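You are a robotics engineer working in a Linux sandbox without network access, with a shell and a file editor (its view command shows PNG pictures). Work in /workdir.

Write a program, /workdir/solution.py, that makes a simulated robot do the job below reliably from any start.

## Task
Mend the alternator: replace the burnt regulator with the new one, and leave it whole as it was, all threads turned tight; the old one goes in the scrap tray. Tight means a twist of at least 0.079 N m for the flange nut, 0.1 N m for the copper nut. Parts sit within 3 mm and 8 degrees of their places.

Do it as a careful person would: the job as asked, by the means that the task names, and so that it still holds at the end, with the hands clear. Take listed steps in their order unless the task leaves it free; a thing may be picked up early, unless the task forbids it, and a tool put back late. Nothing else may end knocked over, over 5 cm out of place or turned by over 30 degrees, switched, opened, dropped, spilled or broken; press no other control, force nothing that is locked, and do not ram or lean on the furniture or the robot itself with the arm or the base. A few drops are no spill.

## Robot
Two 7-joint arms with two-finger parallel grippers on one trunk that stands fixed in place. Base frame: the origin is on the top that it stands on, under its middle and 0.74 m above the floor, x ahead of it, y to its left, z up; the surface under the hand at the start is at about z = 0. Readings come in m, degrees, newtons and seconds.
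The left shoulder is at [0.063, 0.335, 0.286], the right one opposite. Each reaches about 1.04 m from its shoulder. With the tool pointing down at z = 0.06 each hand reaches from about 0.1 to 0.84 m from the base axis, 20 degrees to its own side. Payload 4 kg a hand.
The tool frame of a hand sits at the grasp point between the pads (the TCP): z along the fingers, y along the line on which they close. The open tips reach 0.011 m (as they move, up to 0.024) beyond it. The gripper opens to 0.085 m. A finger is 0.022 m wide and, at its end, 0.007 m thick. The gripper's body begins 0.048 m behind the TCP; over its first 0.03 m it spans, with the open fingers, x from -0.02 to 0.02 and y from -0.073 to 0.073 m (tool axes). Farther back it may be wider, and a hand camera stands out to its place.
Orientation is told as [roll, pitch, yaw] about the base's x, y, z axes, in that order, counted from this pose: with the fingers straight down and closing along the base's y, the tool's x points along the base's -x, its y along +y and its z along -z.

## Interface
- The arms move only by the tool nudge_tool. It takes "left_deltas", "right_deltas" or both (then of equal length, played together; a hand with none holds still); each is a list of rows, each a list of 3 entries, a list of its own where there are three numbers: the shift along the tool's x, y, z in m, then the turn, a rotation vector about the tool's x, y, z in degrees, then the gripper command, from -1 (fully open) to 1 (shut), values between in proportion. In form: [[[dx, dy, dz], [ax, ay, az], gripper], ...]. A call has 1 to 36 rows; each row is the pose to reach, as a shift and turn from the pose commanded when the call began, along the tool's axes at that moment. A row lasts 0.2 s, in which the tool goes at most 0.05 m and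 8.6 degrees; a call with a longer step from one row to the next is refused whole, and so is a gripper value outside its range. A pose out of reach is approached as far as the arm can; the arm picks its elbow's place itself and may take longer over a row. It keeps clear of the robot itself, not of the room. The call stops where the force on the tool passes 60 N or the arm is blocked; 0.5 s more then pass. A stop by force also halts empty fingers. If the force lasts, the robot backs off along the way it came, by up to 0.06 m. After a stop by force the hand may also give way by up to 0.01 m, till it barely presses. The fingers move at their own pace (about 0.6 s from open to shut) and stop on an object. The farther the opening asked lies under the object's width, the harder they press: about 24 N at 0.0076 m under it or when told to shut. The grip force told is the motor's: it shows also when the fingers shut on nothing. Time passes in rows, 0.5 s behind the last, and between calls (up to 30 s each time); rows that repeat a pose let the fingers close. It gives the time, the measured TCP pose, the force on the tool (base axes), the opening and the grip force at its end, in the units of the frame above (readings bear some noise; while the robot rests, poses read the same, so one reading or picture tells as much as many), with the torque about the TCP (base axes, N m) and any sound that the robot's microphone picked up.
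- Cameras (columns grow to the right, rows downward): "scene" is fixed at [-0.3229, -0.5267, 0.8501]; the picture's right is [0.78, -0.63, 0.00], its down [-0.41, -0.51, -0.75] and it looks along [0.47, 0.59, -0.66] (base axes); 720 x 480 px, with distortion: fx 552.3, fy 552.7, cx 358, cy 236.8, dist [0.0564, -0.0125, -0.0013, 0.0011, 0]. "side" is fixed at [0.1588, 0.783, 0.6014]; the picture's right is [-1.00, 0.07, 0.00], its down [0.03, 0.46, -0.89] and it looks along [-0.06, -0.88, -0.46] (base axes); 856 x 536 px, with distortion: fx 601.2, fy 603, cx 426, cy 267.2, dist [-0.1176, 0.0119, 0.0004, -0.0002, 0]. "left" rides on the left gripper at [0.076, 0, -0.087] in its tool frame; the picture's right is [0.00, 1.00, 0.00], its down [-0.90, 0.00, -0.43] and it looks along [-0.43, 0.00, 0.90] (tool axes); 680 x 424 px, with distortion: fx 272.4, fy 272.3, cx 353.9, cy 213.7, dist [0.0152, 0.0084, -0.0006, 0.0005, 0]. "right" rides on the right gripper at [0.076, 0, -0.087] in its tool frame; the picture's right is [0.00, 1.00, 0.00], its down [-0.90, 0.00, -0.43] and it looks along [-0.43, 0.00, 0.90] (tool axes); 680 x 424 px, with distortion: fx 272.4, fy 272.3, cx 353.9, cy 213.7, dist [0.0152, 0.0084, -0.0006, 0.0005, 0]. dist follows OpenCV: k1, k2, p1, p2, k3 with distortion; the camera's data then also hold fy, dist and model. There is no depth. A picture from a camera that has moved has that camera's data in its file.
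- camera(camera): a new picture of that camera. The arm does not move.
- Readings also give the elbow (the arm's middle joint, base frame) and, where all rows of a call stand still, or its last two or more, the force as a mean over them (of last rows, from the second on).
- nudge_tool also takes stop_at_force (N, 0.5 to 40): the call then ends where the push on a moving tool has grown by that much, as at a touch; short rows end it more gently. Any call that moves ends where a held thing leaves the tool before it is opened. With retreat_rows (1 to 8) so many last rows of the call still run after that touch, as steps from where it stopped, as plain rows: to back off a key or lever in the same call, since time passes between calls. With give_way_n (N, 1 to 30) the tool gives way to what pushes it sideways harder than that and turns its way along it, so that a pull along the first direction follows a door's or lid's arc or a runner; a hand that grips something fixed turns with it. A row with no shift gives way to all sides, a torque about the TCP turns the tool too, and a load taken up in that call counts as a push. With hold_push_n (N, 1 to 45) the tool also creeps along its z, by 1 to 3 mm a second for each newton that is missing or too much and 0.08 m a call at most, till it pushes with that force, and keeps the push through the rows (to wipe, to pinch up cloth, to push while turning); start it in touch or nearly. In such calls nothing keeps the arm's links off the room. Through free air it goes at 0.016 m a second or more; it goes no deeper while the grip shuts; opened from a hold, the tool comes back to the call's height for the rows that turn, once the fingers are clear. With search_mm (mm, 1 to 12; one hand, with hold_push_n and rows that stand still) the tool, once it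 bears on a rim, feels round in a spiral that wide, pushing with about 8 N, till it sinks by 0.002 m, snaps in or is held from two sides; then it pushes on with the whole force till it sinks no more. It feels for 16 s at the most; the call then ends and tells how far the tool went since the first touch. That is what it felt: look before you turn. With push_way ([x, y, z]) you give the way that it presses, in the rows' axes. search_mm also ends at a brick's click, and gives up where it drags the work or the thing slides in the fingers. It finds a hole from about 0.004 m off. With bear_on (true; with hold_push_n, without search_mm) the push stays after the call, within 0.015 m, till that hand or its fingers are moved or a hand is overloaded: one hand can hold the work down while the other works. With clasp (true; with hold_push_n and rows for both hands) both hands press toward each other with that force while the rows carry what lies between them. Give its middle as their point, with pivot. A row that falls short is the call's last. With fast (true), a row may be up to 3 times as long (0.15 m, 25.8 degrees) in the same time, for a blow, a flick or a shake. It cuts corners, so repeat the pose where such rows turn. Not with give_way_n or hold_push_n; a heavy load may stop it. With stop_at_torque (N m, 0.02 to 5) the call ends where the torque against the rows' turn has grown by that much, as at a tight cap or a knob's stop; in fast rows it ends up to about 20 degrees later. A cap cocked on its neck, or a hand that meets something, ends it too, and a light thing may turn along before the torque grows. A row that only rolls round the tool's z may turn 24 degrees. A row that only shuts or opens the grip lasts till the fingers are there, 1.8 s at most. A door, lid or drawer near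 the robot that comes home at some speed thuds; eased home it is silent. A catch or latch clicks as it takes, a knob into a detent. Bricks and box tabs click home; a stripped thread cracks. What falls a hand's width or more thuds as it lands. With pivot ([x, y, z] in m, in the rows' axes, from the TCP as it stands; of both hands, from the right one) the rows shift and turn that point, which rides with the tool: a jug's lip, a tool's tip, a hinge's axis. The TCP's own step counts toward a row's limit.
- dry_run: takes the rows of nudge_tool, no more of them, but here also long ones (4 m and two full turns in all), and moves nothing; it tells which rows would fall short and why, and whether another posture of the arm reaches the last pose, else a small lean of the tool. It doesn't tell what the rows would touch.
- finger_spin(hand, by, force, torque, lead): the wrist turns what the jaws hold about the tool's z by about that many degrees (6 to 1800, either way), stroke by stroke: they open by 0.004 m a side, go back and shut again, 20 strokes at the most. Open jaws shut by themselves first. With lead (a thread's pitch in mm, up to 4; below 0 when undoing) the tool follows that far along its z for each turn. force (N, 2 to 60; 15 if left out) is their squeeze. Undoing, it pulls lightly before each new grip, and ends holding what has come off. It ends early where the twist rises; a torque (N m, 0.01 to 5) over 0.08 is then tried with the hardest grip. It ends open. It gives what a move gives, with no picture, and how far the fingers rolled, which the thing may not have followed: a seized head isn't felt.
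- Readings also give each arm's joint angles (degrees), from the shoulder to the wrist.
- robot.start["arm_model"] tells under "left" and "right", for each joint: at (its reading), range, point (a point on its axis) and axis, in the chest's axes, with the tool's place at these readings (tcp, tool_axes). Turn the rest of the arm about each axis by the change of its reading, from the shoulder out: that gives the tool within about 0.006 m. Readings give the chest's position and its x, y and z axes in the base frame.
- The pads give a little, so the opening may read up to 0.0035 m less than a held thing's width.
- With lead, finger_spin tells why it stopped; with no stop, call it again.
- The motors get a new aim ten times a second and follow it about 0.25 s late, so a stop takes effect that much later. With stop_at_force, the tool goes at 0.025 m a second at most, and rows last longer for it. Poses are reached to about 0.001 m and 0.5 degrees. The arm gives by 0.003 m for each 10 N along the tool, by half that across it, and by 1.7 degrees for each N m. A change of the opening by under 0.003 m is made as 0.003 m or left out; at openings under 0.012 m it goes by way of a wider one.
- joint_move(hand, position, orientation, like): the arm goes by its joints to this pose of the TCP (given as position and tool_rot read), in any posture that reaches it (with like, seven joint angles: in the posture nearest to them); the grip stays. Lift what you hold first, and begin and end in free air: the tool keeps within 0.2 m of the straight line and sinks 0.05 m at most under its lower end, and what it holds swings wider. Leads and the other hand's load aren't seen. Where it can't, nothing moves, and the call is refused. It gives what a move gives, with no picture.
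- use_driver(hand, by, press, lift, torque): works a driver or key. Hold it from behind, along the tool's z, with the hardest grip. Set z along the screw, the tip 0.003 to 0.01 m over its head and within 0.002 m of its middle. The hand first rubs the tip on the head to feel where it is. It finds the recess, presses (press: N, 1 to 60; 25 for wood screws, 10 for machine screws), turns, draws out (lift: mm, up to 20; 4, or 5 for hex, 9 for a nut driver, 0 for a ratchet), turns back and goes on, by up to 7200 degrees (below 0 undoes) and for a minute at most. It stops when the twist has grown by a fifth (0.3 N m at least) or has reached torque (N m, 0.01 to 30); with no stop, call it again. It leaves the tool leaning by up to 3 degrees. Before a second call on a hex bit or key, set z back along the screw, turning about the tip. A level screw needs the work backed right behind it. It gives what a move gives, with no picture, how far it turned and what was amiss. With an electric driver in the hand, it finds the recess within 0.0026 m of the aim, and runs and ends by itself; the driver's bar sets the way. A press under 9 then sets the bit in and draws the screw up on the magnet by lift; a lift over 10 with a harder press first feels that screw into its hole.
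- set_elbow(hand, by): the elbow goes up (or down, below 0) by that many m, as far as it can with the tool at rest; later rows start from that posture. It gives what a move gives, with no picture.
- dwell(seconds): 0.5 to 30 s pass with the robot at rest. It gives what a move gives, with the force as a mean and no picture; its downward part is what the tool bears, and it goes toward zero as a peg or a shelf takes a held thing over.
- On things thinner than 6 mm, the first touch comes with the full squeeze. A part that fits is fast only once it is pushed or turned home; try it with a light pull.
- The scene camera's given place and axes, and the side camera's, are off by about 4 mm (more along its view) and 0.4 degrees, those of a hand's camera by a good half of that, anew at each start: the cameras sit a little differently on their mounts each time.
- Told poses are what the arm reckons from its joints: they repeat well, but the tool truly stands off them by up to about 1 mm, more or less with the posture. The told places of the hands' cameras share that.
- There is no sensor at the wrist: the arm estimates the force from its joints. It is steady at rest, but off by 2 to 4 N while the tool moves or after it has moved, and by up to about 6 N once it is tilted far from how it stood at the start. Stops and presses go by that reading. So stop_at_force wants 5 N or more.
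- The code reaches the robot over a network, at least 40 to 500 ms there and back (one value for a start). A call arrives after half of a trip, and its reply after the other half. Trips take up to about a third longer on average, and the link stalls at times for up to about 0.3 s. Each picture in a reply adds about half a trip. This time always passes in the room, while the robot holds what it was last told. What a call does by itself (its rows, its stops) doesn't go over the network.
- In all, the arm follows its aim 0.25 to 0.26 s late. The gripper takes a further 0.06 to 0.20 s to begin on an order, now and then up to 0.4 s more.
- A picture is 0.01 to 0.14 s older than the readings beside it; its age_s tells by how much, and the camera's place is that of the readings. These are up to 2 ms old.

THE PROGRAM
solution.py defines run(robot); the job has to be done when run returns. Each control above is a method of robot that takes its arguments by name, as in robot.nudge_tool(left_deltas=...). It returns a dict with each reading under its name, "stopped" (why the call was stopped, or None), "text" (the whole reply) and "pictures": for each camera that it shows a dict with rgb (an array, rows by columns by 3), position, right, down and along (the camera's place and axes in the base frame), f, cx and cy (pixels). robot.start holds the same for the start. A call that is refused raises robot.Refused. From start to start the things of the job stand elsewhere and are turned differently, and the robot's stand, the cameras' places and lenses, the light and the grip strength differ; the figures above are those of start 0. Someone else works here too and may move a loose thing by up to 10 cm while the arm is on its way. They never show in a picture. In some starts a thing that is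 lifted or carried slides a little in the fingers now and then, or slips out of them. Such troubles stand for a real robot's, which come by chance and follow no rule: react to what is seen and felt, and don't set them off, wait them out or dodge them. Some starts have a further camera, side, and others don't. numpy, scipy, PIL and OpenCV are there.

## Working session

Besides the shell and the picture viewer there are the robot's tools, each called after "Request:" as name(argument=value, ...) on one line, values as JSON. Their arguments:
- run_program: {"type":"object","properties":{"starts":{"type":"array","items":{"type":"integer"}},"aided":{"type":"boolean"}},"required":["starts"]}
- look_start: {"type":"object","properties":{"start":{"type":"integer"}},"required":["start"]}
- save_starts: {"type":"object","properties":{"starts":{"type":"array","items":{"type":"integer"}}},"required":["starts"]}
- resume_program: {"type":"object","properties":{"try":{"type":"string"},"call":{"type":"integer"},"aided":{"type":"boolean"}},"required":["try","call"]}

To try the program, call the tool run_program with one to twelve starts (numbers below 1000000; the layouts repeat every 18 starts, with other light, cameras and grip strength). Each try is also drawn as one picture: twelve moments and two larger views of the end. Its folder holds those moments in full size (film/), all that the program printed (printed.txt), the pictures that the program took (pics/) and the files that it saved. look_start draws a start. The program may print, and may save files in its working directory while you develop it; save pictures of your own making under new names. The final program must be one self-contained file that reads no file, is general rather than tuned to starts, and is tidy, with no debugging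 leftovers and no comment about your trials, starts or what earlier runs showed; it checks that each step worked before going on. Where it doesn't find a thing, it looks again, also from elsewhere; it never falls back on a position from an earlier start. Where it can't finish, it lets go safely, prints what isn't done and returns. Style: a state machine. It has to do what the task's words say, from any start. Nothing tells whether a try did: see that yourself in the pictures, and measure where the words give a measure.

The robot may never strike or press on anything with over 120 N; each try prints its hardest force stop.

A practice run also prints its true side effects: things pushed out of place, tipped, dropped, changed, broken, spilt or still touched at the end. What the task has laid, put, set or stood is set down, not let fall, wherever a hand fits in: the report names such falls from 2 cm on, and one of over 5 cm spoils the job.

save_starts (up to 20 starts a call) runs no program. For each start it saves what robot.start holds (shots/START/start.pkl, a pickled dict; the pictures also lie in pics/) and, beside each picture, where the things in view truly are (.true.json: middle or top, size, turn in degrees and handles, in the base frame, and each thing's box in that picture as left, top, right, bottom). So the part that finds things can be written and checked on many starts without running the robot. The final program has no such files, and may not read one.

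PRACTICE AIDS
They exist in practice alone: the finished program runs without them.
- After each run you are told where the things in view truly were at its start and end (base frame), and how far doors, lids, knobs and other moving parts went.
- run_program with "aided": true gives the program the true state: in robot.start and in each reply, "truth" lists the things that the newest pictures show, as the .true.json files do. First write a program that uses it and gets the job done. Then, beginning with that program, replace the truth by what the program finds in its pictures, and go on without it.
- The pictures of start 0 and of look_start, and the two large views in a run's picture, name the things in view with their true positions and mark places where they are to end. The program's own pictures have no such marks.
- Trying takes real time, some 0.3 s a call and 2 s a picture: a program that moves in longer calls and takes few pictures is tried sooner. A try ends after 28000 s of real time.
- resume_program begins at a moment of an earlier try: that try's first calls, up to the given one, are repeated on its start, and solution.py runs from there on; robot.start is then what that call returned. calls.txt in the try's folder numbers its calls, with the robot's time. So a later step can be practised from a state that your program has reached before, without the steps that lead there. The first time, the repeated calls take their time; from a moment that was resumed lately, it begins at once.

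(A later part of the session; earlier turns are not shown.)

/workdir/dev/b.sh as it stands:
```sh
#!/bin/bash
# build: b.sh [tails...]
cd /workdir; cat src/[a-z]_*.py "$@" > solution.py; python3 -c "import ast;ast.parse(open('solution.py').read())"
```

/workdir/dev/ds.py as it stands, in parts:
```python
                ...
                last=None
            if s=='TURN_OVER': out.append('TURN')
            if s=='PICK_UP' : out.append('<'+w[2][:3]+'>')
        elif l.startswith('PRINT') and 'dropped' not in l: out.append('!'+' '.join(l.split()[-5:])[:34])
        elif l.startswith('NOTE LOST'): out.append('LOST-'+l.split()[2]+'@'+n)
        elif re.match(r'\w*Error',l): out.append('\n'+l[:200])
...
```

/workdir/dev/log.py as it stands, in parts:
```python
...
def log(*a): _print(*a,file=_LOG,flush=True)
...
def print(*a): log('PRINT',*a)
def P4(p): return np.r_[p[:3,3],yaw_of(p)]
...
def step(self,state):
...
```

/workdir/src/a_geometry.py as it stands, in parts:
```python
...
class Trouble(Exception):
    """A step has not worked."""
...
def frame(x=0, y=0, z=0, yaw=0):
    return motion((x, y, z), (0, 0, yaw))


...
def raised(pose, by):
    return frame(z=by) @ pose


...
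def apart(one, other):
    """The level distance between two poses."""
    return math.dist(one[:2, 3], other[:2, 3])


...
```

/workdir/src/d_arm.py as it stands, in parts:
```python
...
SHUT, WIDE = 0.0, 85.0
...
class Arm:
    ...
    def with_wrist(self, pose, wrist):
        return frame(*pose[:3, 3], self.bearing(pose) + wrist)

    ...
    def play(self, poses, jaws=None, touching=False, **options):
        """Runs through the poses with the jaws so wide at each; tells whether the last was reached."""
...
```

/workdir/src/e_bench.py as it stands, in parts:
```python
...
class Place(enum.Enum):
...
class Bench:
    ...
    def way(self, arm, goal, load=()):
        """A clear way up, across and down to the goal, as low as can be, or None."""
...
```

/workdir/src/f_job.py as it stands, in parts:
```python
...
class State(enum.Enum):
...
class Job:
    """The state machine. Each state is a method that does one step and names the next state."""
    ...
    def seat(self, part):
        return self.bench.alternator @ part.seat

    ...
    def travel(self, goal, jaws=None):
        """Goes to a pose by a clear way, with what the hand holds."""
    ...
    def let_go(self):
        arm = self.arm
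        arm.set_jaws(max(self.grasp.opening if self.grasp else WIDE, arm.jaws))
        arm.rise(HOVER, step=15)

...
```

View /workdir/runs/034_start139/film.png

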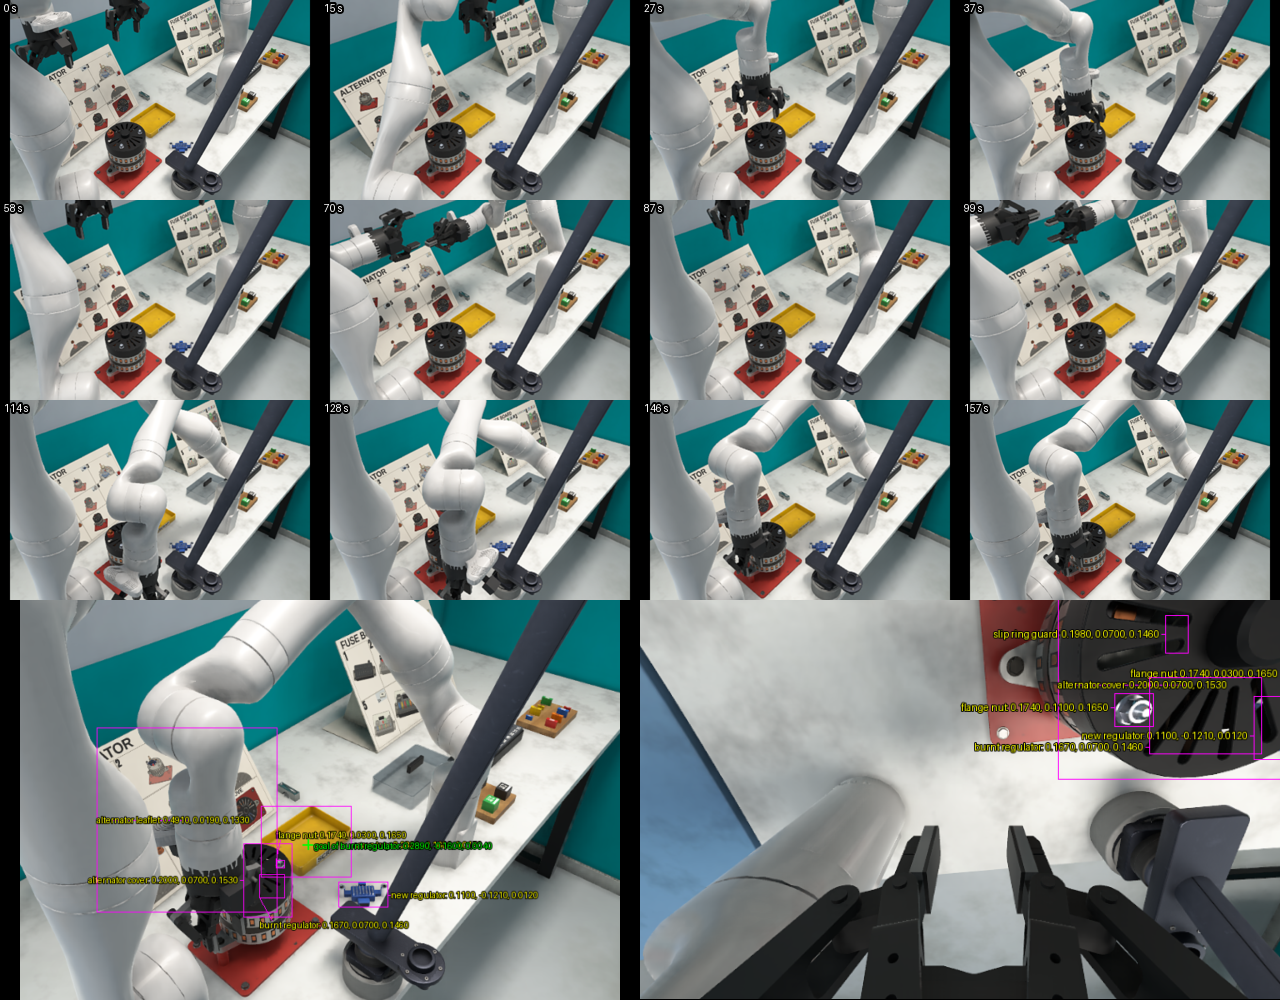

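```bash
cd /workdir; cat > dev/drop2.py <<'E'


# dev: drop parts on the way, again and again, and see whether the program recovers
_rng=np.random.default_rng()
class DropJob(Job):
    N={'alternator cover':3,'burnt regulator':2,'new regulator':2,'slip ring guard':1}
    drops=collections.Counter(); fails=0; armed=False; pending=None
    def move(self,goal,load):
        part,arm=self.part,self.arm
        if self.armed:
            self.armed=False; poses=self.bench.way(arm,goal,load)
            ks=[k for k,p in enumerate(poses or []) if k<33 and apart(p,self.seat(part))>30 and apart(p,poses[-1])>10 and apart(p,arm.aim)>10]
            if ks:
                w=np.array([apart(poses[k],poses[k-1]) if k else 1 for k in ks])+1; k=int(_rng.choice(ks,p=w/w.sum())); k=max(0,k-1)
                some=poses[:k+3]; arm.play(some,[SHUT]*k+[self.grasp.width+10]*(len(some)-k)); arm.robot.dwell(seconds=1.0); self.fails=0
                log('DROP',part.name,P4(poses[k])); self.pending=part; raise Trouble('dropped')
        return Job.move(self,goal,load)
    def search_rounds(self): return itertools.islice(Job.search_rounds(self),3)
    def errand(self):
        part=self.part; e=Job.errand(self)
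        if self.arm is self.left and not part.kind.tilt and self.grasp.serves or e is State.SCRAP:
            if self.pending is part: log('NOTE OK',part.name); self.pending=None
            if self.drops[part]<self.N.get(part.name,0) and self.grasp.serves and not part.kind.tilt:
                self.drops[part]+=1; over=raised(self.seat(part)@self.grip,part.kind.travel+5)
                if part.kind.round: over=self.arm.with_wrist(over,0)
                if part is self.new: self.armed=True
                self.travel(over); self.armed=True
                if part is self.burnt: return State.SCRAP
                return State.PUT_ASIDE
            if part is self.new: return State.PUT_ASIDE if self.drops[part]<0 else State.DONE
        return e
    def next(self):
        if self.pending and self.pending.place is Place.LOOSE: self.part=self.pending; return State.PICK_UP
        return Job.next(self)
    def run(self):
        state=State.SURVEY
        while state is not State.DONE:
            try: new=self.step(state)
            except Exception as e:
                print(self.part and self.part.name,e); new=State.BACK_OFF; self.fails+=1
            self.fails+=0.4*(new is State.PICK_UP and self.pending is not None)
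            if new is State.GIVE_UP or self.fails>8:
                part=self.part; log('NOTE LOST',part.name); self.fails=0; new=State.NEXT; self.let_go(); self.pending=None
                if part is self.burnt: part.place=Place.TRAY; part.pose=frame(900,0,0)
                elif part is self.new: return
                else: part.place=Place.TRAY; part.pose=frame(900,0,0)
            state=new
DevJob=DropJob
E
dev/b.sh dev/log.py dev/drop2.py; sed -i "s/if s=='TURN_OVER': out.append('TURN')/if s in('TURN_OVER','HAND_OVER'): out.append(s[:4])/; s/        elif l.startswith('NOTE LOST')/        elif l.startswith('NOTE OK'): out.append('OK')\n&/; s/if s=='PICK_UP' : out.append('<'+w\[2\]\[:3\]+'>')/if s=='PICK_UP' : out.append('<')/" dev/ds.py
```

```text
(no output)
```

Request:
run_program(starts=[123,126,127,129,130,125], aided=true)

```text
start 123: the program ran to its end; ended at 1190 s after 801 calls; force stops 0; side effects: none; picture: runs/035_start123/film.png
truly, at the start (base frame, m): new regulator middle [0.084, -0.097, 0.012], turned -74.0 degrees; alternator cover middle [0.2, 0.12, 0.153], turned -90.0 degrees; insulating bush middle [0.235, 0.15, 0.167], turned -90.0 degrees; flange nut middle [0.174, 0.16, 0.165], turned -90.0 degrees; flange nut middle [0.174, 0.08, 0.165], turned -90.0 degrees; copper nut middle [0.235, 0.15, 0.177], turned -90.0 degrees; burnt regulator middle [0.167, 0.12, 0.146], turned -90.0 degrees; scrap top [0.234, -0.102, 0.004], turned -125.0 degrees; alternator leaflet middle [0.453, 0.245, 0.133], turned -88.0 degrees; bearing cap middle [0.435, -0.21, 0.01], turned -92.0 degrees; scrap tray middle [0.234, -0.102, 0.015], turned -125.0 degrees
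truly, at the end (base frame, m): new regulator middle [0.063, -0.075, 0.012], turned -126.0 degrees; slip ring guard middle [0.359, 0.041, 0.012], turned 141.0 degrees; alternator cover middle [0.496, -0.005, 0.024], turned 62.0 degrees; insulating bush middle [0.144, -0.028, 0.006], turned -104.0 degrees; flange nut middle [0.312, 0.264, 0.004], turned 15.0 degrees; flange nut middle [0.32, 0.012, 0.004], turned 75.0 degrees; copper nut middle [0.29, -0.023, 0.005], turned 161.0 degrees; burnt regulator middle [0.162, 0.118, 0.143], turned 29.0 degrees; scrap top [0.225, -0.117, 0.004], turned -128.0 degrees; scrap tray middle [0.225, -0.117, 0.015], turned -128.0 degrees; clear lid middle [0.24, -0.445, 0.032], turned -90.0 degrees; green relay middle [0.045, -0.45, 0.026], turned -90.0 degrees; fuse board leaflet middle [0.474, -0.7, 0.133], turned -90.0 degrees; grey relay middle [0.105, -0.45, 0.026], turned -90.0 degrees; black relay middle [0.105, -0.51, 0.026], turned -90.0 degrees
    for score, pose in scan(picture, kind, part.colour, places)
                       ~~~~^^^^^^^^^^^^^^^^^^^^^^^^^^^^^^^^^^^^
TypeError: scan() takes 3 positional arguments but 4 were given

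ERROR _places
    for score, pose in scan(picture, kind, part.colour, places)
                       ~~~~^^^^^^^^^^^^^^^^^^^^^^^^^^^^^^^^^^^^
TypeError: scan() takes 3 positional arguments but 4 were given

ERROR _places
    for score, pose in scan(picture, kind, part.colour, places)
                       ~~~~^^^^^^^^^^^^^^^^^^^^^^^^^^^^^^^^^^^^
TypeError: scan() takes 3 positional arguments but 4 were given

ERROR _places
    for score, pose in scan(picture, kind, part.colour, places)
                       ~~~~^^^^^^^^^^^^^^^^^^^^^^^^^^^^^^^^^^^^
TypeError: scan() takes 3 positional arguments but 4 were given

ERROR _places
    for score, pose in scan(picture, kind, part.colour, places)
                       ~~~~^^^^^^^^^^^^^^^^^^^^^^^^^^^^^^^^^^^^
TypeError: scan() takes 3 positional arguments but 4 were given

ERROR _places
    for score, pose in scan(picture, kind, part.colour, places)
                       ~~~~^^^^^^^^^^^^^^^^^^^^^^^^^^^^^^^^^^^^
TypeError: scan() takes 3 positional arguments but 4 were given

ERROR _places
    for score, pose in scan(picture, kind, part.colour, places)
                       ~~~~^^^^^^^^^^^^^^^^^^^^^^^^^^^^^^^^^^^^
TypeError: scan() takes 3 positional arguments but 4 were given

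ERROR _places
    for score, pose in scan(picture, kind, part.colour, places)
                       ~~~~^^^^^^^^^^^^^^^^^^^^^^^^^^^^^^^^^^^^
TypeError: scan() takes 3 positional arguments but 4 were given

ERROR _places
    for score, pose in scan(picture, kind, part.colour, places)
                       ~~~~^^^^^^^^^^^^^^^^^^^^^^^^^^^^^^^^^^^^
TypeError: scan() takes 3 positional arguments but 4 were given

ERROR _places
    for score, pose in scan(picture, kind, part.colour, places)
                       ~~~~^^^^^^^^^^^^^^^^^^^^^^^^^^^^^^^^^^^^
TypeError: scan() takes 3 positional arguments but 4 were given

ERROR _places
    for score, pose in scan(picture, kind, part.colour, places)
                       ~~~~^^^^^^^^^^^^^^^^^^^^^^^^^^^^^^^^^^^^
TypeError: scan() takes 3 positional arguments but 4 were given

ERROR _places
    for score, pose in scan(picture, kind, part.colour, places)
                       ~~~~^^^^^^^^^^^^^^^^^^^^^^^^^^^^^^^^^^^^
TypeError: scan() takes 3 positional arguments but 4 were given

end SEARCH new regulator 1190

start 126: the program ran to its end; ended at 1354 s after 796 calls; force stops 0; side effects: al burnt was dropped, not set down; picture: runs/035_start126/film.png
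truly, at the start (base frame, m): new regulator middle [0.009, -0.135, 0.012], turned 38.0 degrees; alternator cover middle [0.15, 0.07, 0.153], turned -90.0 degrees; insulating bush middle [0.185, 0.1, 0.167], turned -90.0 degrees; flange nut middle [0.124, 0.11, 0.165], turned -90.0 degrees; flange nut middle [0.124, 0.03, 0.165], turned -90.0 degrees; copper nut middle [0.185, 0.1, 0.177], turned -90.0 degrees; burnt regulator middle [0.117, 0.07, 0.146], turned -90.0 degrees; scrap top [0.154, -0.165, 0.004], turned -100.0 degrees; alternator leaflet middle [0.423, 0.047, 0.133], turned -106.0 degrees; bearing cap middle [0.385, -0.26, 0.01], turned -92.0 degrees
truly, at the end (base frame, m): new regulator middle [0.006, -0.173, 0.012], turned 81.0 degrees; slip ring guard middle [0.163, 0.059, 0.151], turned 142.0 degrees; alternator cover middle [0.27, 0.226, 0.024], turned -45.0 degrees; insulating bush middle [0.285, 0.18, 0.006], turned -59.0 degrees; flange nut middle [0.274, -0.187, 0.004], turned 30.0 degrees; copper nut middle [0.284, 0.129, 0.005], turned 90.0 degrees; burnt regulator middle [0.132, -0.054, 0.031], turned 104.0 degrees; scrap top [0.153, -0.171, 0.004], turned -99.0 degrees; scrap tray middle [0.153, -0.171, 0.015], turned -99.0 degrees; alternator leaflet middle [0.423, 0.047, 0.133], turned -106.0 degrees; clear lid middle [0.19, -0.495, 0.032], turned -90.0 degrees; fuse board leaflet middle [0.424, -0.75, 0.133], turned -90.0 degrees
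    for score, pose in scan(picture, kind, part.colour, places)
                       ~~~~^^^^^^^^^^^^^^^^^^^^^^^^^^^^^^^^^^^^
TypeError: scan() takes 3 positional arguments but 4 were given

ERROR _places
    for score, pose in scan(picture, kind, part.colour, places)
                       ~~~~^^^^^^^^^^^^^^^^^^^^^^^^^^^^^^^^^^^^
TypeError: scan() takes 3 positional arguments but 4 were given

ERROR _places
    for score, pose in scan(picture, kind, part.colour, places)
                       ~~~~^^^^^^^^^^^^^^^^^^^^^^^^^^^^^^^^^^^^
TypeError: scan() takes 3 positional arguments but 4 were given

ERROR _places
    for score, pose in scan(picture, kind, part.colour, places)
                       ~~~~^^^^^^^^^^^^^^^^^^^^^^^^^^^^^^^^^^^^
TypeError: scan() takes 3 positional arguments but 4 were given

ERROR _places
    for score, pose in scan(picture, kind, part.colour, places)
                       ~~~~^^^^^^^^^^^^^^^^^^^^^^^^^^^^^^^^^^^^
TypeError: scan() takes 3 positional arguments but 4 were given

ERROR _places
    for score, pose in scan(picture, kind, part.colour, places)
                       ~~~~^^^^^^^^^^^^^^^^^^^^^^^^^^^^^^^^^^^^
TypeError: scan() takes 3 positional arguments but 4 were given

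ERROR _places
    for score, pose in scan(picture, kind, part.colour, places)
                       ~~~~^^^^^^^^^^^^^^^^^^^^^^^^^^^^^^^^^^^^
TypeError: scan() takes 3 positional arguments but 4 were given

ERROR _places
    for score, pose in scan(picture, kind, part.colour, places)
                       ~~~~^^^^^^^^^^^^^^^^^^^^^^^^^^^^^^^^^^^^
TypeError: scan() takes 3 positional arguments but 4 were given

ERROR _places
    for score, pose in scan(picture, kind, part.colour, places)
                       ~~~~^^^^^^^^^^^^^^^^^^^^^^^^^^^^^^^^^^^^
TypeError: scan() takes 3 positional arguments but 4 were given

ERROR _places
    for score, pose in scan(picture, kind, part.colour, places)
                       ~~~~^^^^^^^^^^^^^^^^^^^^^^^^^^^^^^^^^^^^
TypeError: scan() takes 3 positional arguments but 4 were given

ERROR _places
    for score, pose in scan(picture, kind, part.colour, places)
                       ~~~~^^^^^^^^^^^^^^^^^^^^^^^^^^^^^^^^^^^^
TypeError: scan() takes 3 positional arguments but 4 were given

ERROR _places
    for score, pose in scan(picture, kind, part.colour, places)
                       ~~~~^^^^^^^^^^^^^^^^^^^^^^^^^^^^^^^^^^^^
TypeError: scan() takes 3 positional arguments but 4 were given

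end SEARCH new regulator 1354

start 127: the program ran to its end; ended at 1280 s after 820 calls; force stops 0; side effects: al burnt was dropped, not set down; picture: runs/035_start127/film.png
truly, at the start (base frame, m): new regulator middle [0.085, -0.047, 0.012], turned 88.0 degrees; slip ring guard middle [0.198, 0.12, 0.146], turned -90.0 degrees; alternator cover middle [0.2, 0.12, 0.153], turned -90.0 degrees; insulating bush middle [0.235, 0.15, 0.167], turned -90.0 degrees; flange nut middle [0.174, 0.16, 0.165], turned -90.0 degrees; flange nut middle [0.174, 0.08, 0.165], turned -90.0 degrees; copper nut middle [0.235, 0.15, 0.177], turned -90.0 degrees; burnt regulator middle [0.167, 0.12, 0.146], turned -90.0 degrees; scrap top [0.235, -0.103, 0.004], turned -80.0 degrees; alternator leaflet middle [0.458, 0.039, 0.133], turned -80.0 degrees; bearing cap middle [0.435, -0.21, 0.01], turned -92.0 degrees
truly, at the end (base frame, m): new regulator middle [0.113, -0.072, 0.012], turned -53.0 degrees; slip ring guard middle [0.279, 0.023, 0.017], turned -11.0 degrees; alternator cover middle [0.106, 0.627, 0.024], turned 41.0 degrees; insulating bush middle [0.116, -0.128, 0.006], turned -134.0 degrees; flange nut middle [0.024, -0.113, 0.004], turned -30.0 degrees; flange nut middle [0.067, -0.148, 0.004], turned 30.0 degrees; copper nut middle [0.319, 0.027, 0.005], turned -30.0 degrees; burnt regulator middle [0.202, 0.002, 0.012], turned 178.0 degrees; scrap top [0.241, -0.112, 0.004], turned -80.0 degrees; alternator leaflet middle [0.458, 0.039, 0.133], turned -80.0 degrees; scrap tray middle [0.241, -0.112, 0.015], turned -80.0 degrees; clear lid middle [0.24, -0.445, 0.032], turned -90.0 degrees; fuse board leaflet middle [0.474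, -0.7, 0.133], turned -90.0 degrees; black relay middle [0.105, -0.51, 0.026], turned -90.0 degrees; grey relay middle [0.105, -0.45, 0.026], turned -90.0 degrees
    for score, pose in scan(picture, kind, part.colour, places)
                       ~~~~^^^^^^^^^^^^^^^^^^^^^^^^^^^^^^^^^^^^
TypeError: scan() takes 3 positional arguments but 4 were given

ERROR _places
    for score, pose in scan(picture, kind, part.colour, places)
                       ~~~~^^^^^^^^^^^^^^^^^^^^^^^^^^^^^^^^^^^^
TypeError: scan() takes 3 positional arguments but 4 were given

ERROR _places
    for score, pose in scan(picture, kind, part.colour, places)
                       ~~~~^^^^^^^^^^^^^^^^^^^^^^^^^^^^^^^^^^^^
TypeError: scan() takes 3 positional arguments but 4 were given

ERROR _places
    for score, pose in scan(picture, kind, part.colour, places)
                       ~~~~^^^^^^^^^^^^^^^^^^^^^^^^^^^^^^^^^^^^
TypeError: scan() takes 3 positional arguments but 4 were given

ERROR _places
    for score, pose in scan(picture, kind, part.colour, places)
                       ~~~~^^^^^^^^^^^^^^^^^^^^^^^^^^^^^^^^^^^^
TypeError: scan() takes 3 positional arguments but 4 were given

ERROR _places
    for score, pose in scan(picture, kind, part.colour, places)
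                       ~~~~^^^^^^^^^^^^^^^^^^^^^^^^^^^^^^^^^^^^
TypeError: scan() takes 3 positional arguments but 4 were given

ERROR _places
    for score, pose in scan(picture, kind, part.colour, places)
                       ~~~~^^^^^^^^^^^^^^^^^^^^^^^^^^^^^^^^^^^^
TypeError: scan() takes 3 positional arguments but 4 were given

ERROR _places
    for score, pose in scan(picture, kind, part.colour, places)
                       ~~~~^^^^^^^^^^^^^^^^^^^^^^^^^^^^^^^^^^^^
TypeError: scan() takes 3 positional arguments but 4 were given

ERROR _places
    for score, pose in scan(picture, kind, part.colour, places)
                       ~~~~^^^^^^^^^^^^^^^^^^^^^^^^^^^^^^^^^^^^
TypeError: scan() takes 3 positional arguments but 4 were given

ERROR _places
    for score, pose in scan(picture, kind, part.colour, places)
                       ~~~~^^^^^^^^^^^^^^^^^^^^^^^^^^^^^^^^^^^^
TypeError: scan() takes 3 positional arguments but 4 were given

ERROR _places
    for score, pose in scan(picture, kind, part.colour, places)
                       ~~~~^^^^^^^^^^^^^^^^^^^^^^^^^^^^^^^^^^^^
TypeError: scan() takes 3 positional arguments but 4 were given

ERROR _places
    for score, pose in scan(picture, kind, part.colour, places)
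                       ~~~~^^^^^^^^^^^^^^^^^^^^^^^^^^^^^^^^^^^^
TypeError: scan() takes 3 positional arguments but 4 were given

end SEARCH new regulator 1280

start 129: the program ran to its end; ended at 1160 s after 748 calls; force stops 0; side effects: al burnt was dropped, not set down; picture: runs/035_start129/film.png
truly, at the start (base frame, m): new regulator middle [0.028, -0.14, 0.012], turned 155.0 degrees; alternator cover middle [0.2, 0.12, 0.153], turned -90.0 degrees; insulating bush middle [0.235, 0.15, 0.167], turned -90.0 degrees; flange nut middle [0.174, 0.16, 0.165], turned -90.0 degrees; flange nut middle [0.174, 0.08, 0.165], turned -90.0 degrees; copper nut middle [0.235, 0.15, 0.177], turned -90.0 degrees; burnt regulator middle [0.167, 0.12, 0.146], turned -90.0 degrees; scrap top [0.237, -0.097, 0.004], turned -100.0 degrees; alternator leaflet middle [0.462, 0.085, 0.133], turned -81.0 degrees; scrap tray middle [0.237, -0.097, 0.015], turned -100.0 degrees; bearing cap middle [0.435, -0.21, 0.01], turned -92.0 degrees
truly, at the end (base frame, m): new regulator middle [0.098, 0.03, 0.015], turned 31.0 degrees; slip ring guard middle [0.281, -0.103, 0.016], turned -4.0 degrees; alternator cover middle [0.327, -0.234, 0.039], turned -89.0 degrees; insulating bush middle [0.32, 0.031, 0.006], turned -88.0 degrees; flange nut middle [0.084, -0.096, 0.004], turned -60.0 degrees; flange nut middle [0.144, -0.02, 0.004], turned 120.0 degrees; copper nut middle [0.12, -0.056, 0.005], turned -15.0 degrees; burnt regulator middle [0.219, -0.009, 0.02], turned 170.0 degrees; scrap top [0.238, -0.11, 0.004], turned -99.0 degrees; scrap tray middle [0.238, -0.11, 0.015], turned -99.0 degrees; alternator leaflet middle [0.462, 0.085, 0.133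], turned -81.0 degrees; clear lid middle [0.24, -0.445, 0.032], turned -90.0 degrees; fuse board leaflet middle [0.474, -0.7, 0.133], turned -90.0 degrees; black relay middle [0.105, -0.51, 0.026], turned -90.0 degrees; grey relay middle [0.105, -0.45, 0.026], turned -90.0 degrees
    for score, pose in scan(picture, kind, part.colour, places)
                       ~~~~^^^^^^^^^^^^^^^^^^^^^^^^^^^^^^^^^^^^
TypeError: scan() takes 3 positional arguments but 4 were given

ERROR _places
    for score, pose in scan(picture, kind, part.colour, places)
                       ~~~~^^^^^^^^^^^^^^^^^^^^^^^^^^^^^^^^^^^^
TypeError: scan() takes 3 positional arguments but 4 were given

ERROR _places
    for score, pose in scan(picture, kind, part.colour, places)
                       ~~~~^^^^^^^^^^^^^^^^^^^^^^^^^^^^^^^^^^^^
TypeError: scan() takes 3 positional arguments but 4 were given

ERROR _places
    for score, pose in scan(picture, kind, part.colour, places)
                       ~~~~^^^^^^^^^^^^^^^^^^^^^^^^^^^^^^^^^^^^
TypeError: scan() takes 3 positional arguments but 4 were given

ERROR _places
    for score, pose in scan(picture, kind, part.colour, places)
                       ~~~~^^^^^^^^^^^^^^^^^^^^^^^^^^^^^^^^^^^^
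TypeError: scan() takes 3 positional arguments but 4 were given

ERROR _places
    for score, pose in scan(picture, kind, part.colour, places)
                       ~~~~^^^^^^^^^^^^^^^^^^^^^^^^^^^^^^^^^^^^
TypeError: scan() takes 3 positional arguments but 4 were given

ERROR _places
    for score, pose in scan(picture, kind, part.colour, places)
                       ~~~~^^^^^^^^^^^^^^^^^^^^^^^^^^^^^^^^^^^^
TypeError: scan() takes 3 positional arguments but 4 were given

ERROR _places
    for score, pose in scan(picture, kind, part.colour, places)
                       ~~~~^^^^^^^^^^^^^^^^^^^^^^^^^^^^^^^^^^^^
TypeError: scan() takes 3 positional arguments but 4 were given

ERROR _places
    for score, pose in scan(picture, kind, part.colour, places)
                       ~~~~^^^^^^^^^^^^^^^^^^^^^^^^^^^^^^^^^^^^
TypeError: scan() takes 3 positional arguments but 4 were given

ERROR _places
    for score, pose in scan(picture, kind, part.colour, places)
                       ~~~~^^^^^^^^^^^^^^^^^^^^^^^^^^^^^^^^^^^^
TypeError: scan() takes 3 positional arguments but 4 were given

ERROR _places
    for score, pose in scan(picture, kind, part.colour, places)
                       ~~~~^^^^^^^^^^^^^^^^^^^^^^^^^^^^^^^^^^^^
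TypeError: scan() takes 3 positional arguments but 4 were given

ERROR _places
    for score, pose in scan(picture, kind, part.colour, places)
                       ~~~~^^^^^^^^^^^^^^^^^^^^^^^^^^^^^^^^^^^^
TypeError: scan() takes 3 positional arguments but 4 were given

end SEARCH new regulator 1160

start 130: the program ran to its end; ended at 1114 s after 788 calls; force stops 0; side effects: al burnt was dropped, not set down; picture: runs/035_start130/film.png
truly, at the start (base frame, m): new regulator middle [0.053, -0.154, 0.012], turned 113.0 degrees; alternator cover middle [0.2, 0.12, 0.153], turned -90.0 degrees; insulating bush middle [0.235, 0.15, 0.167], turned -90.0 degrees; flange nut middle [0.174, 0.16, 0.165], turned -90.0 degrees; flange nut middle [0.174, 0.08, 0.165], turned -90.0 degrees; copper nut middle [0.235, 0.15, 0.177], turned -90.0 degrees; burnt regulator middle [0.167, 0.12, 0.146], turned -90.0 degrees; scrap top [0.186, -0.1, 0.004], turned -90.0 degrees; alternator leaflet middle [0.435, 0.202, 0.133], turned -91.0 degrees
truly, at the end (base frame, m): new regulator middle [0.026, 0.181, 0.012], turned 166.0 degrees; slip ring guard middle [0.182, -0.144, 0.018], turned 68.0 degrees; alternator cover middle [0.311, -0.097, 0.029], turned -97.0 degrees; insulating bush middle [0.464, -0.084, 0.006], turned -104.0 degrees; flange nut middle [0.307, 0.224, 0.004], turned 105.0 degrees; flange nut middle [0.076, -0.096, 0.004], turned 30.0 degrees; copper nut middle [0.296, -0.032, 0.005], turned 45.0 degrees; burnt regulator middle [0.184, 0.006, 0.016], turned -179.0 degrees; scrap top [0.185, -0.106, 0.004], turned -91.0 degrees; scrap tray middle [0.185, -0.106, 0.015], turned -91.0 degrees; clear lid middle [0.24,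 -0.445, 0.032], turned -90.0 degrees; alternator leaflet middle [0.435, 0.203, 0.133], turned -91.0 degrees; fuse board leaflet middle [0.474, -0.7, 0.133], turned -90.0 degrees; black relay middle [0.105, -0.51, 0.026], turned -90.0 degrees; grey relay middle [0.105, -0.45, 0.026], turned -90.0 degrees
    for score, pose in scan(picture, kind, part.colour, places)
                       ~~~~^^^^^^^^^^^^^^^^^^^^^^^^^^^^^^^^^^^^
TypeError: scan() takes 3 positional arguments but 4 were given

ERROR _places
    for score, pose in scan(picture, kind, part.colour, places)
                       ~~~~^^^^^^^^^^^^^^^^^^^^^^^^^^^^^^^^^^^^
TypeError: scan() takes 3 positional arguments but 4 were given

ERROR _places
    for score, pose in scan(picture, kind, part.colour, places)
                       ~~~~^^^^^^^^^^^^^^^^^^^^^^^^^^^^^^^^^^^^
TypeError: scan() takes 3 positional arguments but 4 were given

ERROR _places
    for score, pose in scan(picture, kind, part.colour, places)
                       ~~~~^^^^^^^^^^^^^^^^^^^^^^^^^^^^^^^^^^^^
TypeError: scan() takes 3 positional arguments but 4 were given

ERROR _places
    for score, pose in scan(picture, kind, part.colour, places)
                       ~~~~^^^^^^^^^^^^^^^^^^^^^^^^^^^^^^^^^^^^
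TypeError: scan() takes 3 positional arguments but 4 were given

ERROR _places
    for score, pose in scan(picture, kind, part.colour, places)
                       ~~~~^^^^^^^^^^^^^^^^^^^^^^^^^^^^^^^^^^^^
TypeError: scan() takes 3 positional arguments but 4 were given

ERROR _places
    for score, pose in scan(picture, kind, part.colour, places)
                       ~~~~^^^^^^^^^^^^^^^^^^^^^^^^^^^^^^^^^^^^
TypeError: scan() takes 3 positional arguments but 4 were given

ERROR _places
    for score, pose in scan(picture, kind, part.colour, places)
                       ~~~~^^^^^^^^^^^^^^^^^^^^^^^^^^^^^^^^^^^^
TypeError: scan() takes 3 positional arguments but 4 were given

ERROR _places
    for score, pose in scan(picture, kind, part.colour, places)
                       ~~~~^^^^^^^^^^^^^^^^^^^^^^^^^^^^^^^^^^^^
TypeError: scan() takes 3 positional arguments but 4 were given

ERROR _places
    for score, pose in scan(picture, kind, part.colour, places)
                       ~~~~^^^^^^^^^^^^^^^^^^^^^^^^^^^^^^^^^^^^
TypeError: scan() takes 3 positional arguments but 4 were given

ERROR _places
    for score, pose in scan(picture, kind, part.colour, places)
                       ~~~~^^^^^^^^^^^^^^^^^^^^^^^^^^^^^^^^^^^^
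TypeError: scan() takes 3 positional arguments but 4 were given

ERROR _places
    for score, pose in scan(picture, kind, part.colour, places)
                       ~~~~^^^^^^^^^^^^^^^^^^^^^^^^^^^^^^^^^^^^
TypeError: scan() takes 3 positional arguments but 4 were given

end SEARCH new regulator 1114

start 125: the program ran to its end; ended at 1329 s after 830 calls; force stops 0; side effects: al burnt was dropped, not set down; picture: runs/035_start125/film.png
truly, at the start (base frame, m): new regulator middle [0.05, -0.12, 0.012], turned -113.0 degrees; alternator cover middle [0.2, 0.02, 0.153], turned -90.0 degrees; insulating bush middle [0.235, 0.05, 0.167], turned -90.0 degrees; flange nut middle [0.174, 0.06, 0.165], turned -90.0 degrees; flange nut middle [0.174, -0.02, 0.165], turned -90.0 degrees; copper nut middle [0.235, 0.05, 0.177], turned -90.0 degrees; burnt regulator middle [0.167, 0.02, 0.146], turned -90.0 degrees; scrap top [0.196, -0.183, 0.004], turned -173.0 degrees; alternator leaflet middle [0.45, -0.021, 0.133], turned -74.0 degrees
truly, at the end (base frame, m): new regulator middle [0.036, -0.119, 0.012], turned -102.0 degrees; alternator cover middle [0.228, 0.216, 0.024], turned -47.0 degrees; insulating bush middle [0.325, -0.113, 0.006], turned -91.0 degrees; flange nut middle [0.333, -0.164, 0.004], turned 90.0 degrees; flange nut middle [0.063, -0.205, 0.004], turned -105.0 degrees; copper nut middle [0.257, 0.18, 0.005], turned 25.0 degrees; burnt regulator middle [0.1, -0.138, 0.012], turned 59.0 degrees; scrap top [0.201, -0.214, 0.004], turned -163.0 degrees; scrap tray middle [0.201, -0.214, 0.015], turned -163.0 degrees; clear lid middle [0.24, -0.545, 0.032], turned -90.0 degrees; grey relay middle [0.105, -0.55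, 0.026], turned -90.0 degrees; black relay middle [0.105, -0.61, 0.026], turned -90.0 degrees
    for score, pose in scan(picture, kind, part.colour, places)
                       ~~~~^^^^^^^^^^^^^^^^^^^^^^^^^^^^^^^^^^^^
TypeError: scan() takes 3 positional arguments but 4 were given

ERROR _places
    for score, pose in scan(picture, kind, part.colour, places)
                       ~~~~^^^^^^^^^^^^^^^^^^^^^^^^^^^^^^^^^^^^
TypeError: scan() takes 3 positional arguments but 4 were given

ERROR _places
    for score, pose in scan(picture, kind, part.colour, places)
                       ~~~~^^^^^^^^^^^^^^^^^^^^^^^^^^^^^^^^^^^^
TypeError: scan() takes 3 positional arguments but 4 were given

ERROR _places
    for score, pose in scan(picture, kind, part.colour, places)
                       ~~~~^^^^^^^^^^^^^^^^^^^^^^^^^^^^^^^^^^^^
TypeError: scan() takes 3 positional arguments but 4 were given

ERROR _places
    for score, pose in scan(picture, kind, part.colour, places)
                       ~~~~^^^^^^^^^^^^^^^^^^^^^^^^^^^^^^^^^^^^
TypeError: scan() takes 3 positional arguments but 4 were given

ERROR _places
    for score, pose in scan(picture, kind, part.colour, places)
                       ~~~~^^^^^^^^^^^^^^^^^^^^^^^^^^^^^^^^^^^^
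TypeError: scan() takes 3 positional arguments but 4 were given

ERROR _places
    for score, pose in scan(picture, kind, part.colour, places)
                       ~~~~^^^^^^^^^^^^^^^^^^^^^^^^^^^^^^^^^^^^
TypeError: scan() takes 3 positional arguments but 4 were given

ERROR _places
    for score, pose in scan(picture, kind, part.colour, places)
                       ~~~~^^^^^^^^^^^^^^^^^^^^^^^^^^^^^^^^^^^^
TypeError: scan() takes 3 positional arguments but 4 were given

ERROR _places
    for score, pose in scan(picture, kind, part.colour, places)
                       ~~~~^^^^^^^^^^^^^^^^^^^^^^^^^^^^^^^^^^^^
TypeError: scan() takes 3 positional arguments but 4 were given

ERROR _places
    for score, pose in scan(picture, kind, part.colour, places)
                       ~~~~^^^^^^^^^^^^^^^^^^^^^^^^^^^^^^^^^^^^
TypeError: scan() takes 3 positional arguments but 4 were given

ERROR _places
    for score, pose in scan(picture, kind, part.colour, places)
                       ~~~~^^^^^^^^^^^^^^^^^^^^^^^^^^^^^^^^^^^^
TypeError: scan() takes 3 positional arguments but 4 were given

ERROR _places
    for score, pose in scan(picture, kind, part.colour, places)
                       ~~~~^^^^^^^^^^^^^^^^^^^^^^^^^^^^^^^^^^^^
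TypeError: scan() takes 3 positional arguments but 4 were given

end SEARCH new regulator 1328
```

```bash
cd /workdir && cat dev/log.py && echo ------- && cat dev/drop2.py && echo ------ && cat dev/b.sh && cat dev/ds.py
```

```text
# dev logging
import json as _json, pickle as _pickle, time as _time, traceback as _tb
_LOG=open('log.txt','w'); _PICS=[]; _J=[None]
np.set_printoptions(precision=1,suppress=True,linewidth=200)
def log(*a): _print(*a,file=_LOG,flush=True)
_print=print
def print(*a): log('PRINT',*a)
def P4(p): return np.r_[p[:3,3],yaw_of(p)]
def tpose(t):
    c=1000*np.array(t.get('centre',t.get('top'))); dx={'new regulator':6.4,'burnt regulator':6.4,'slip ring guard':2.5}.get(t['name'],0)
    return frame(c[0],c[1],1000*t.get('foot_top_z',[c[2]/1000])[0],t['yaw']+90)@frame(dx)
def truth_of(r,name,near):
    ts=[t for t in (r.get('truth') or []) if t['name']==name]
    return min(ts,key=lambda t:np.linalg.norm(1000*np.array(t['centre'])-near[:3,3])) if ts else None
class Spy:
    def __init__(s,robot): s.r=robot; s.start=robot.start; s.Refused=robot.Refused; s.last=robot.start; s.n=0; s.clock=0
    def __getattr__(s,name):
        def call(**kw):
            r=getattr(s.r,name)(**kw); s.n+=1; j=_J[0]; s.clock=r.get('clock',s.clock)
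            if name!='dry_run': s.last=r
            if name=='set_elbow': log('NOTE elbow',kw['by'],r[kw['hand']+'_elbow'],r.get('stopped') or '')
            if name in('nudge_tool','finger_spin','joint_move'):
                if name=='joint_move': log('NOTE untwist')
                h='right' if 'right_deltas' in kw or kw.get('hand')=='right' else 'left'
                pose=motion(1000*np.array(r[h+'_position']),Rotation.from_euler('xyz',r[h+'_tool_rot'],degrees=True).as_rotvec(degrees=True))@frame(yaw=180)
                t=j.part and truth_of(r,j.part.name,pose); x=''
                if t: x='T %s tilt %s'%(P4(inverse(pose)@tpose(t)) if apart(pose,tpose(t))<40 else 'abs %s'%P4(tpose(t)),t['tilt'])
                extra=[l for l in r['text'].split('\n') if any(w in l for w in('sound','heard','rolled','thud','crack','click','short'))]
                log(f"  {s.n} [{r['clock']:.0f}] {h[0]} {len(kw.get(h+'_deltas',[]))} {P4(pose)} w={1000*r[h+'_width']:.1f} gf={r[h+'_grasp_force']} F={r[h+'_contact_force']} Tz={r[h+'_torque'][2]} q={[round(a) for a in r[h+'_joint angles']]} {x} {r['stopped'] or ''} {extra or ''}")
            elif name=='dry_run' and 'every row is in reach' not in r: log('  dry',r['text'][:200])
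            return r
        return call
_look=Arm.look
def look(self):
    p=_look(self); j=_J[0]; p.n=self.robot.n
    _PICS.append(dict(n=p.n,side=self.side,hand=p.hand,opening=p.opening,error=self.mount_error,part=j.part and j.part.name,place=j.part and j.part.place.name,state=j.state,
                      tilt=j.part and j.part.kind.tilt,mount=self.mount,grip=j.grip,pose=j.part and j.part.pose,seat=j.part and j.part.seat,alt=None if j.bench.alternator is None else j.bench.alternator.copy(),leaflet=j.bench.leaflet,tray=j.bench.tray,truth=self.robot.last.get('truth')))
    _pickle.dump(_PICS,open('pics.pkl','wb')); log('  %d pic'%p.n); return p
Arm.look=look
_rate=rate
def rate(picture,kind,guess,*a,**k):
    s,q=_rate(picture,kind,guess,*a,**k); j=_J[0]
    if j.state=='SEARCH': return s,q
    t=truth_of(j.arm.robot.last,j.part.name,guess); x=''
    if t: e=P4(q)-P4(tpose(t)); e[3]=0 if kind.round else wrap(e[3]); x='vs true %s tilt %s'%(e,t['tilt'])
    m=inverse(guess)@q
    log('    sight',j.part.name,getattr(kind,'tilt',0),'%.2f'%s,'vs guess %s'%np.r_[m[:3,3],turn_of(m)],x); return s,q
_lr=Job.likely_rests
def likely_rests(self,pictures,guess,slack):
    W=_lr(self,pictures,guess,slack); t=truth_of(self.arm.robot.last,self.part.name,guess)
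    log('    rests',len(pictures),[(k.tilt,round(float(s),2),P4(q).round().tolist()) for s,k,q in W],'bare',self.bench.was_bare(guess),'true',t and ([round(1000*c) for c in t['centre']],t['tilt'])); return W
Job.likely_rests=likely_rests
_lp=Job.likely_places
def likely_places(self,pictures):
    L=_lp(self,pictures); ts=[([round(1000*c) for c in t['centre']],t['tilt']) for t in self.arm.robot.last.get('truth') or [] if t['name']==self.part.name]
    log('    places',[l[:3,3].round().tolist() for l in L],'true',ts); return L
Job.likely_places=likely_places
_scan=scan
def scan(p,k,places):
    return _scan(p,k,places)
_search=search
def search(pictures,pattern,area,screens=()):
    r=_search(pictures,pattern,area,screens)
    if area[1]-area[0]>50: log('    find',pattern.colour.__name__,len(pictures),P4(r[0]),round(float(r[1]),2))
    return r
_step=Job.step
def step(self,state):
    self.state=state.name
    if state is State.BACK_OFF and self.part: log('NOTE',self.part.place.name,[(t['centre'],t['yaw'],t['tilt']) for t in (self.arm.robot.last.get('truth') or []) if t['name']==self.part.name])
    if state is not State.NEXT: log('STATE',state.name,self.part and self.part.name,self.part and self.part.kind.tilt,'call',self.arm.robot.n,'t',round(self.arm.robot.clock),'cpu',round(_time.process_time()))
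    try: s=_step(self,state)
    except Trouble: raise
    except Exception: log(_tb.format_exc()); _print('ERROR',_tb.format_exc()[-200:]); raise
    if state is State.SURVEY: log('SURVEY',P4(self.bench.alternator),P4(self.bench.leaflet),P4(self.bench.tray),self.new.pose is not None and P4(self.new.pose),self.arm.mount_error[:3,3])
    return s
Job.step=step
def run(robot):
    j=_J[0]=DevJob(Spy(robot))
    try: j.run()
    except Exception: log(_tb.format_exc()); _print('CRASH',_tb.format_exc()[-300:])
    log('END t',j.arm.robot.clock); _print('end',j.state,j.part and j.part.name,round(j.arm.robot.clock))
DevJob=Job
-------


# dev: drop parts on the way, again and again, and see whether the program recovers
_rng=np.random.default_rng()
class DropJob(Job):
    N={'alternator cover':3,'burnt regulator':2,'new regulator':2,'slip ring guard':1}
    drops=collections.Counter(); fails=0; armed=False; pending=None
    def move(self,goal,load):
        part,arm=self.part,self.arm
        if self.armed:
            self.armed=False; poses=self.bench.way(arm,goal,load)
            ks=[k for k,p in enumerate(poses or []) if k<33 and apart(p,self.seat(part))>30 and apart(p,poses[-1])>10 and apart(p,arm.aim)>10]
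            if ks:
                w=np.array([apart(poses[k],poses[k-1]) if k else 1 for k in ks])+1; k=int(_rng.choice(ks,p=w/w.sum())); k=max(0,k-1)
                some=poses[:k+3]; arm.play(some,[SHUT]*k+[self.grasp.width+10]*(len(some)-k)); arm.robot.dwell(seconds=1.0); self.fails=0
                log('DROP',part.name,P4(poses[k])); self.pending=part; raise Trouble('dropped')
        return Job.move(self,goal,load)
    def search_rounds(self): return itertools.islice(Job.search_rounds(self),3)
    def errand(self):
        part=self.part; e=Job.errand(self)
        if self.arm is self.left and not part.kind.tilt and self.grasp.serves or e is State.SCRAP:
            if self.pending is part: log('NOTE OK',part.name); self.pending=None
            if self.drops[part]<self.N.get(part.name,0) and self.grasp.serves and not part.kind.tilt:
                self.drops[part]+=1; over=raised(self.seat(part)@self.grip,part.kind.travel+5)
                if part.kind.round: over=self.arm.with_wrist(over,0)
                if part is self.new: self.armed=True
                self.travel(over); self.armed=True
                if part is self.burnt: return State.SCRAP
                return State.PUT_ASIDE
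            if part is self.new: return State.PUT_ASIDE if self.drops[part]<0 else State.DONE
        return e
    def next(self):
        if self.pending and self.pending.place is Place.LOOSE: self.part=self.pending; return State.PICK_UP
        return Job.next(self)
    def run(self):
        state=State.SURVEY
        while state is not State.DONE:
            try: new=self.step(state)
            except Exception as e:
                print(self.part and self.part.name,e); new=State.BACK_OFF; self.fails+=1
            self.fails+=0.4*(new is State.PICK_UP and self.pending is not None)
            if new is State.GIVE_UP or self.fails>8:
                part=self.part; log('NOTE LOST',part.name); self.fails=0; new=State.NEXT; self.let_go(); self.pending=None
                if part is self.burnt: part.place=Place.TRAY; part.pose=frame(900,0,0)
                elif part is self.new: return
                else: part.place=Place.TRAY; part.pose=frame(900,0,0)
            state=new
DevJob=DropJob
------
#!/bin/bash
# build: b.sh [tails...]
cd /workdir; cat src/[a-z]_*.py "$@" > solution.py; python3 -c "import ast;ast.parse(open('solution.py').read())"
import sys,re,glob
for r in sorted(glob.glob('/workdir/runs/%s_*'%sys.argv[1])):
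    print('==',r.split('_')[-1]); out=[]; last=None; new=False
    for l in open(r+'/log.txt'):
        l=l.rstrip()
        if l.startswith('DROP'): out.append('\n '+' '.join(l.split('[')[0].split()[1:])[:14]); new=True
        elif l.startswith('NOTE HAND') and new:
            out.append('@%s'%n); new=False
        elif re.match(r'  \d+ ',l): n=l.split()[0]
        elif l.startswith('    rests'): last=l
        elif l.startswith('STATE'):
            w=l.split(); s=w[1]
            if last and s not in('BACK_OFF','SEARCH'):
                m=re.search(r'rests (\d) \[\(([\d.]+), ([\d.]+), \[([-\d.]+), ([-\d.]+), ([-\d.]+)',last); t=re.search(r'true \(\[(-?\d+), (-?\d+), (-?\d+)\], (\d+)',last)
                if m: out.append('{%s:%s (%.0f,%.0f,%.0f)%s}'%(m[2],m[3],float(m[4]),float(m[5]),float(m[6]),' T%s d%.0f'%(t[4],((float(m[4])-int(t[1]))**2+(float(m[5])-int(t[2]))**2)**.5) if t else ' T?'))
                last=None
            if s in('TURN_OVER','HAND_OVER'): out.append(s[:4])
            if s=='PICK_UP' : out.append('<')
        elif l.startswith('PRINT') and 'dropped' not in l: out.append('!'+' '.join(l.split()[-5:])[:34])
        elif l.startswith('NOTE OK'): out.append('OK')
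        elif l.startswith('NOTE LOST'): out.append('LOST-'+l.split()[2]+'@'+n)
        elif re.match(r'\w*Error',l): out.append('\n'+l[:200])
        elif 'blocked' in l: out.append('BLOCKED@'+l.split()[0])
    print(' '.join(out))
```

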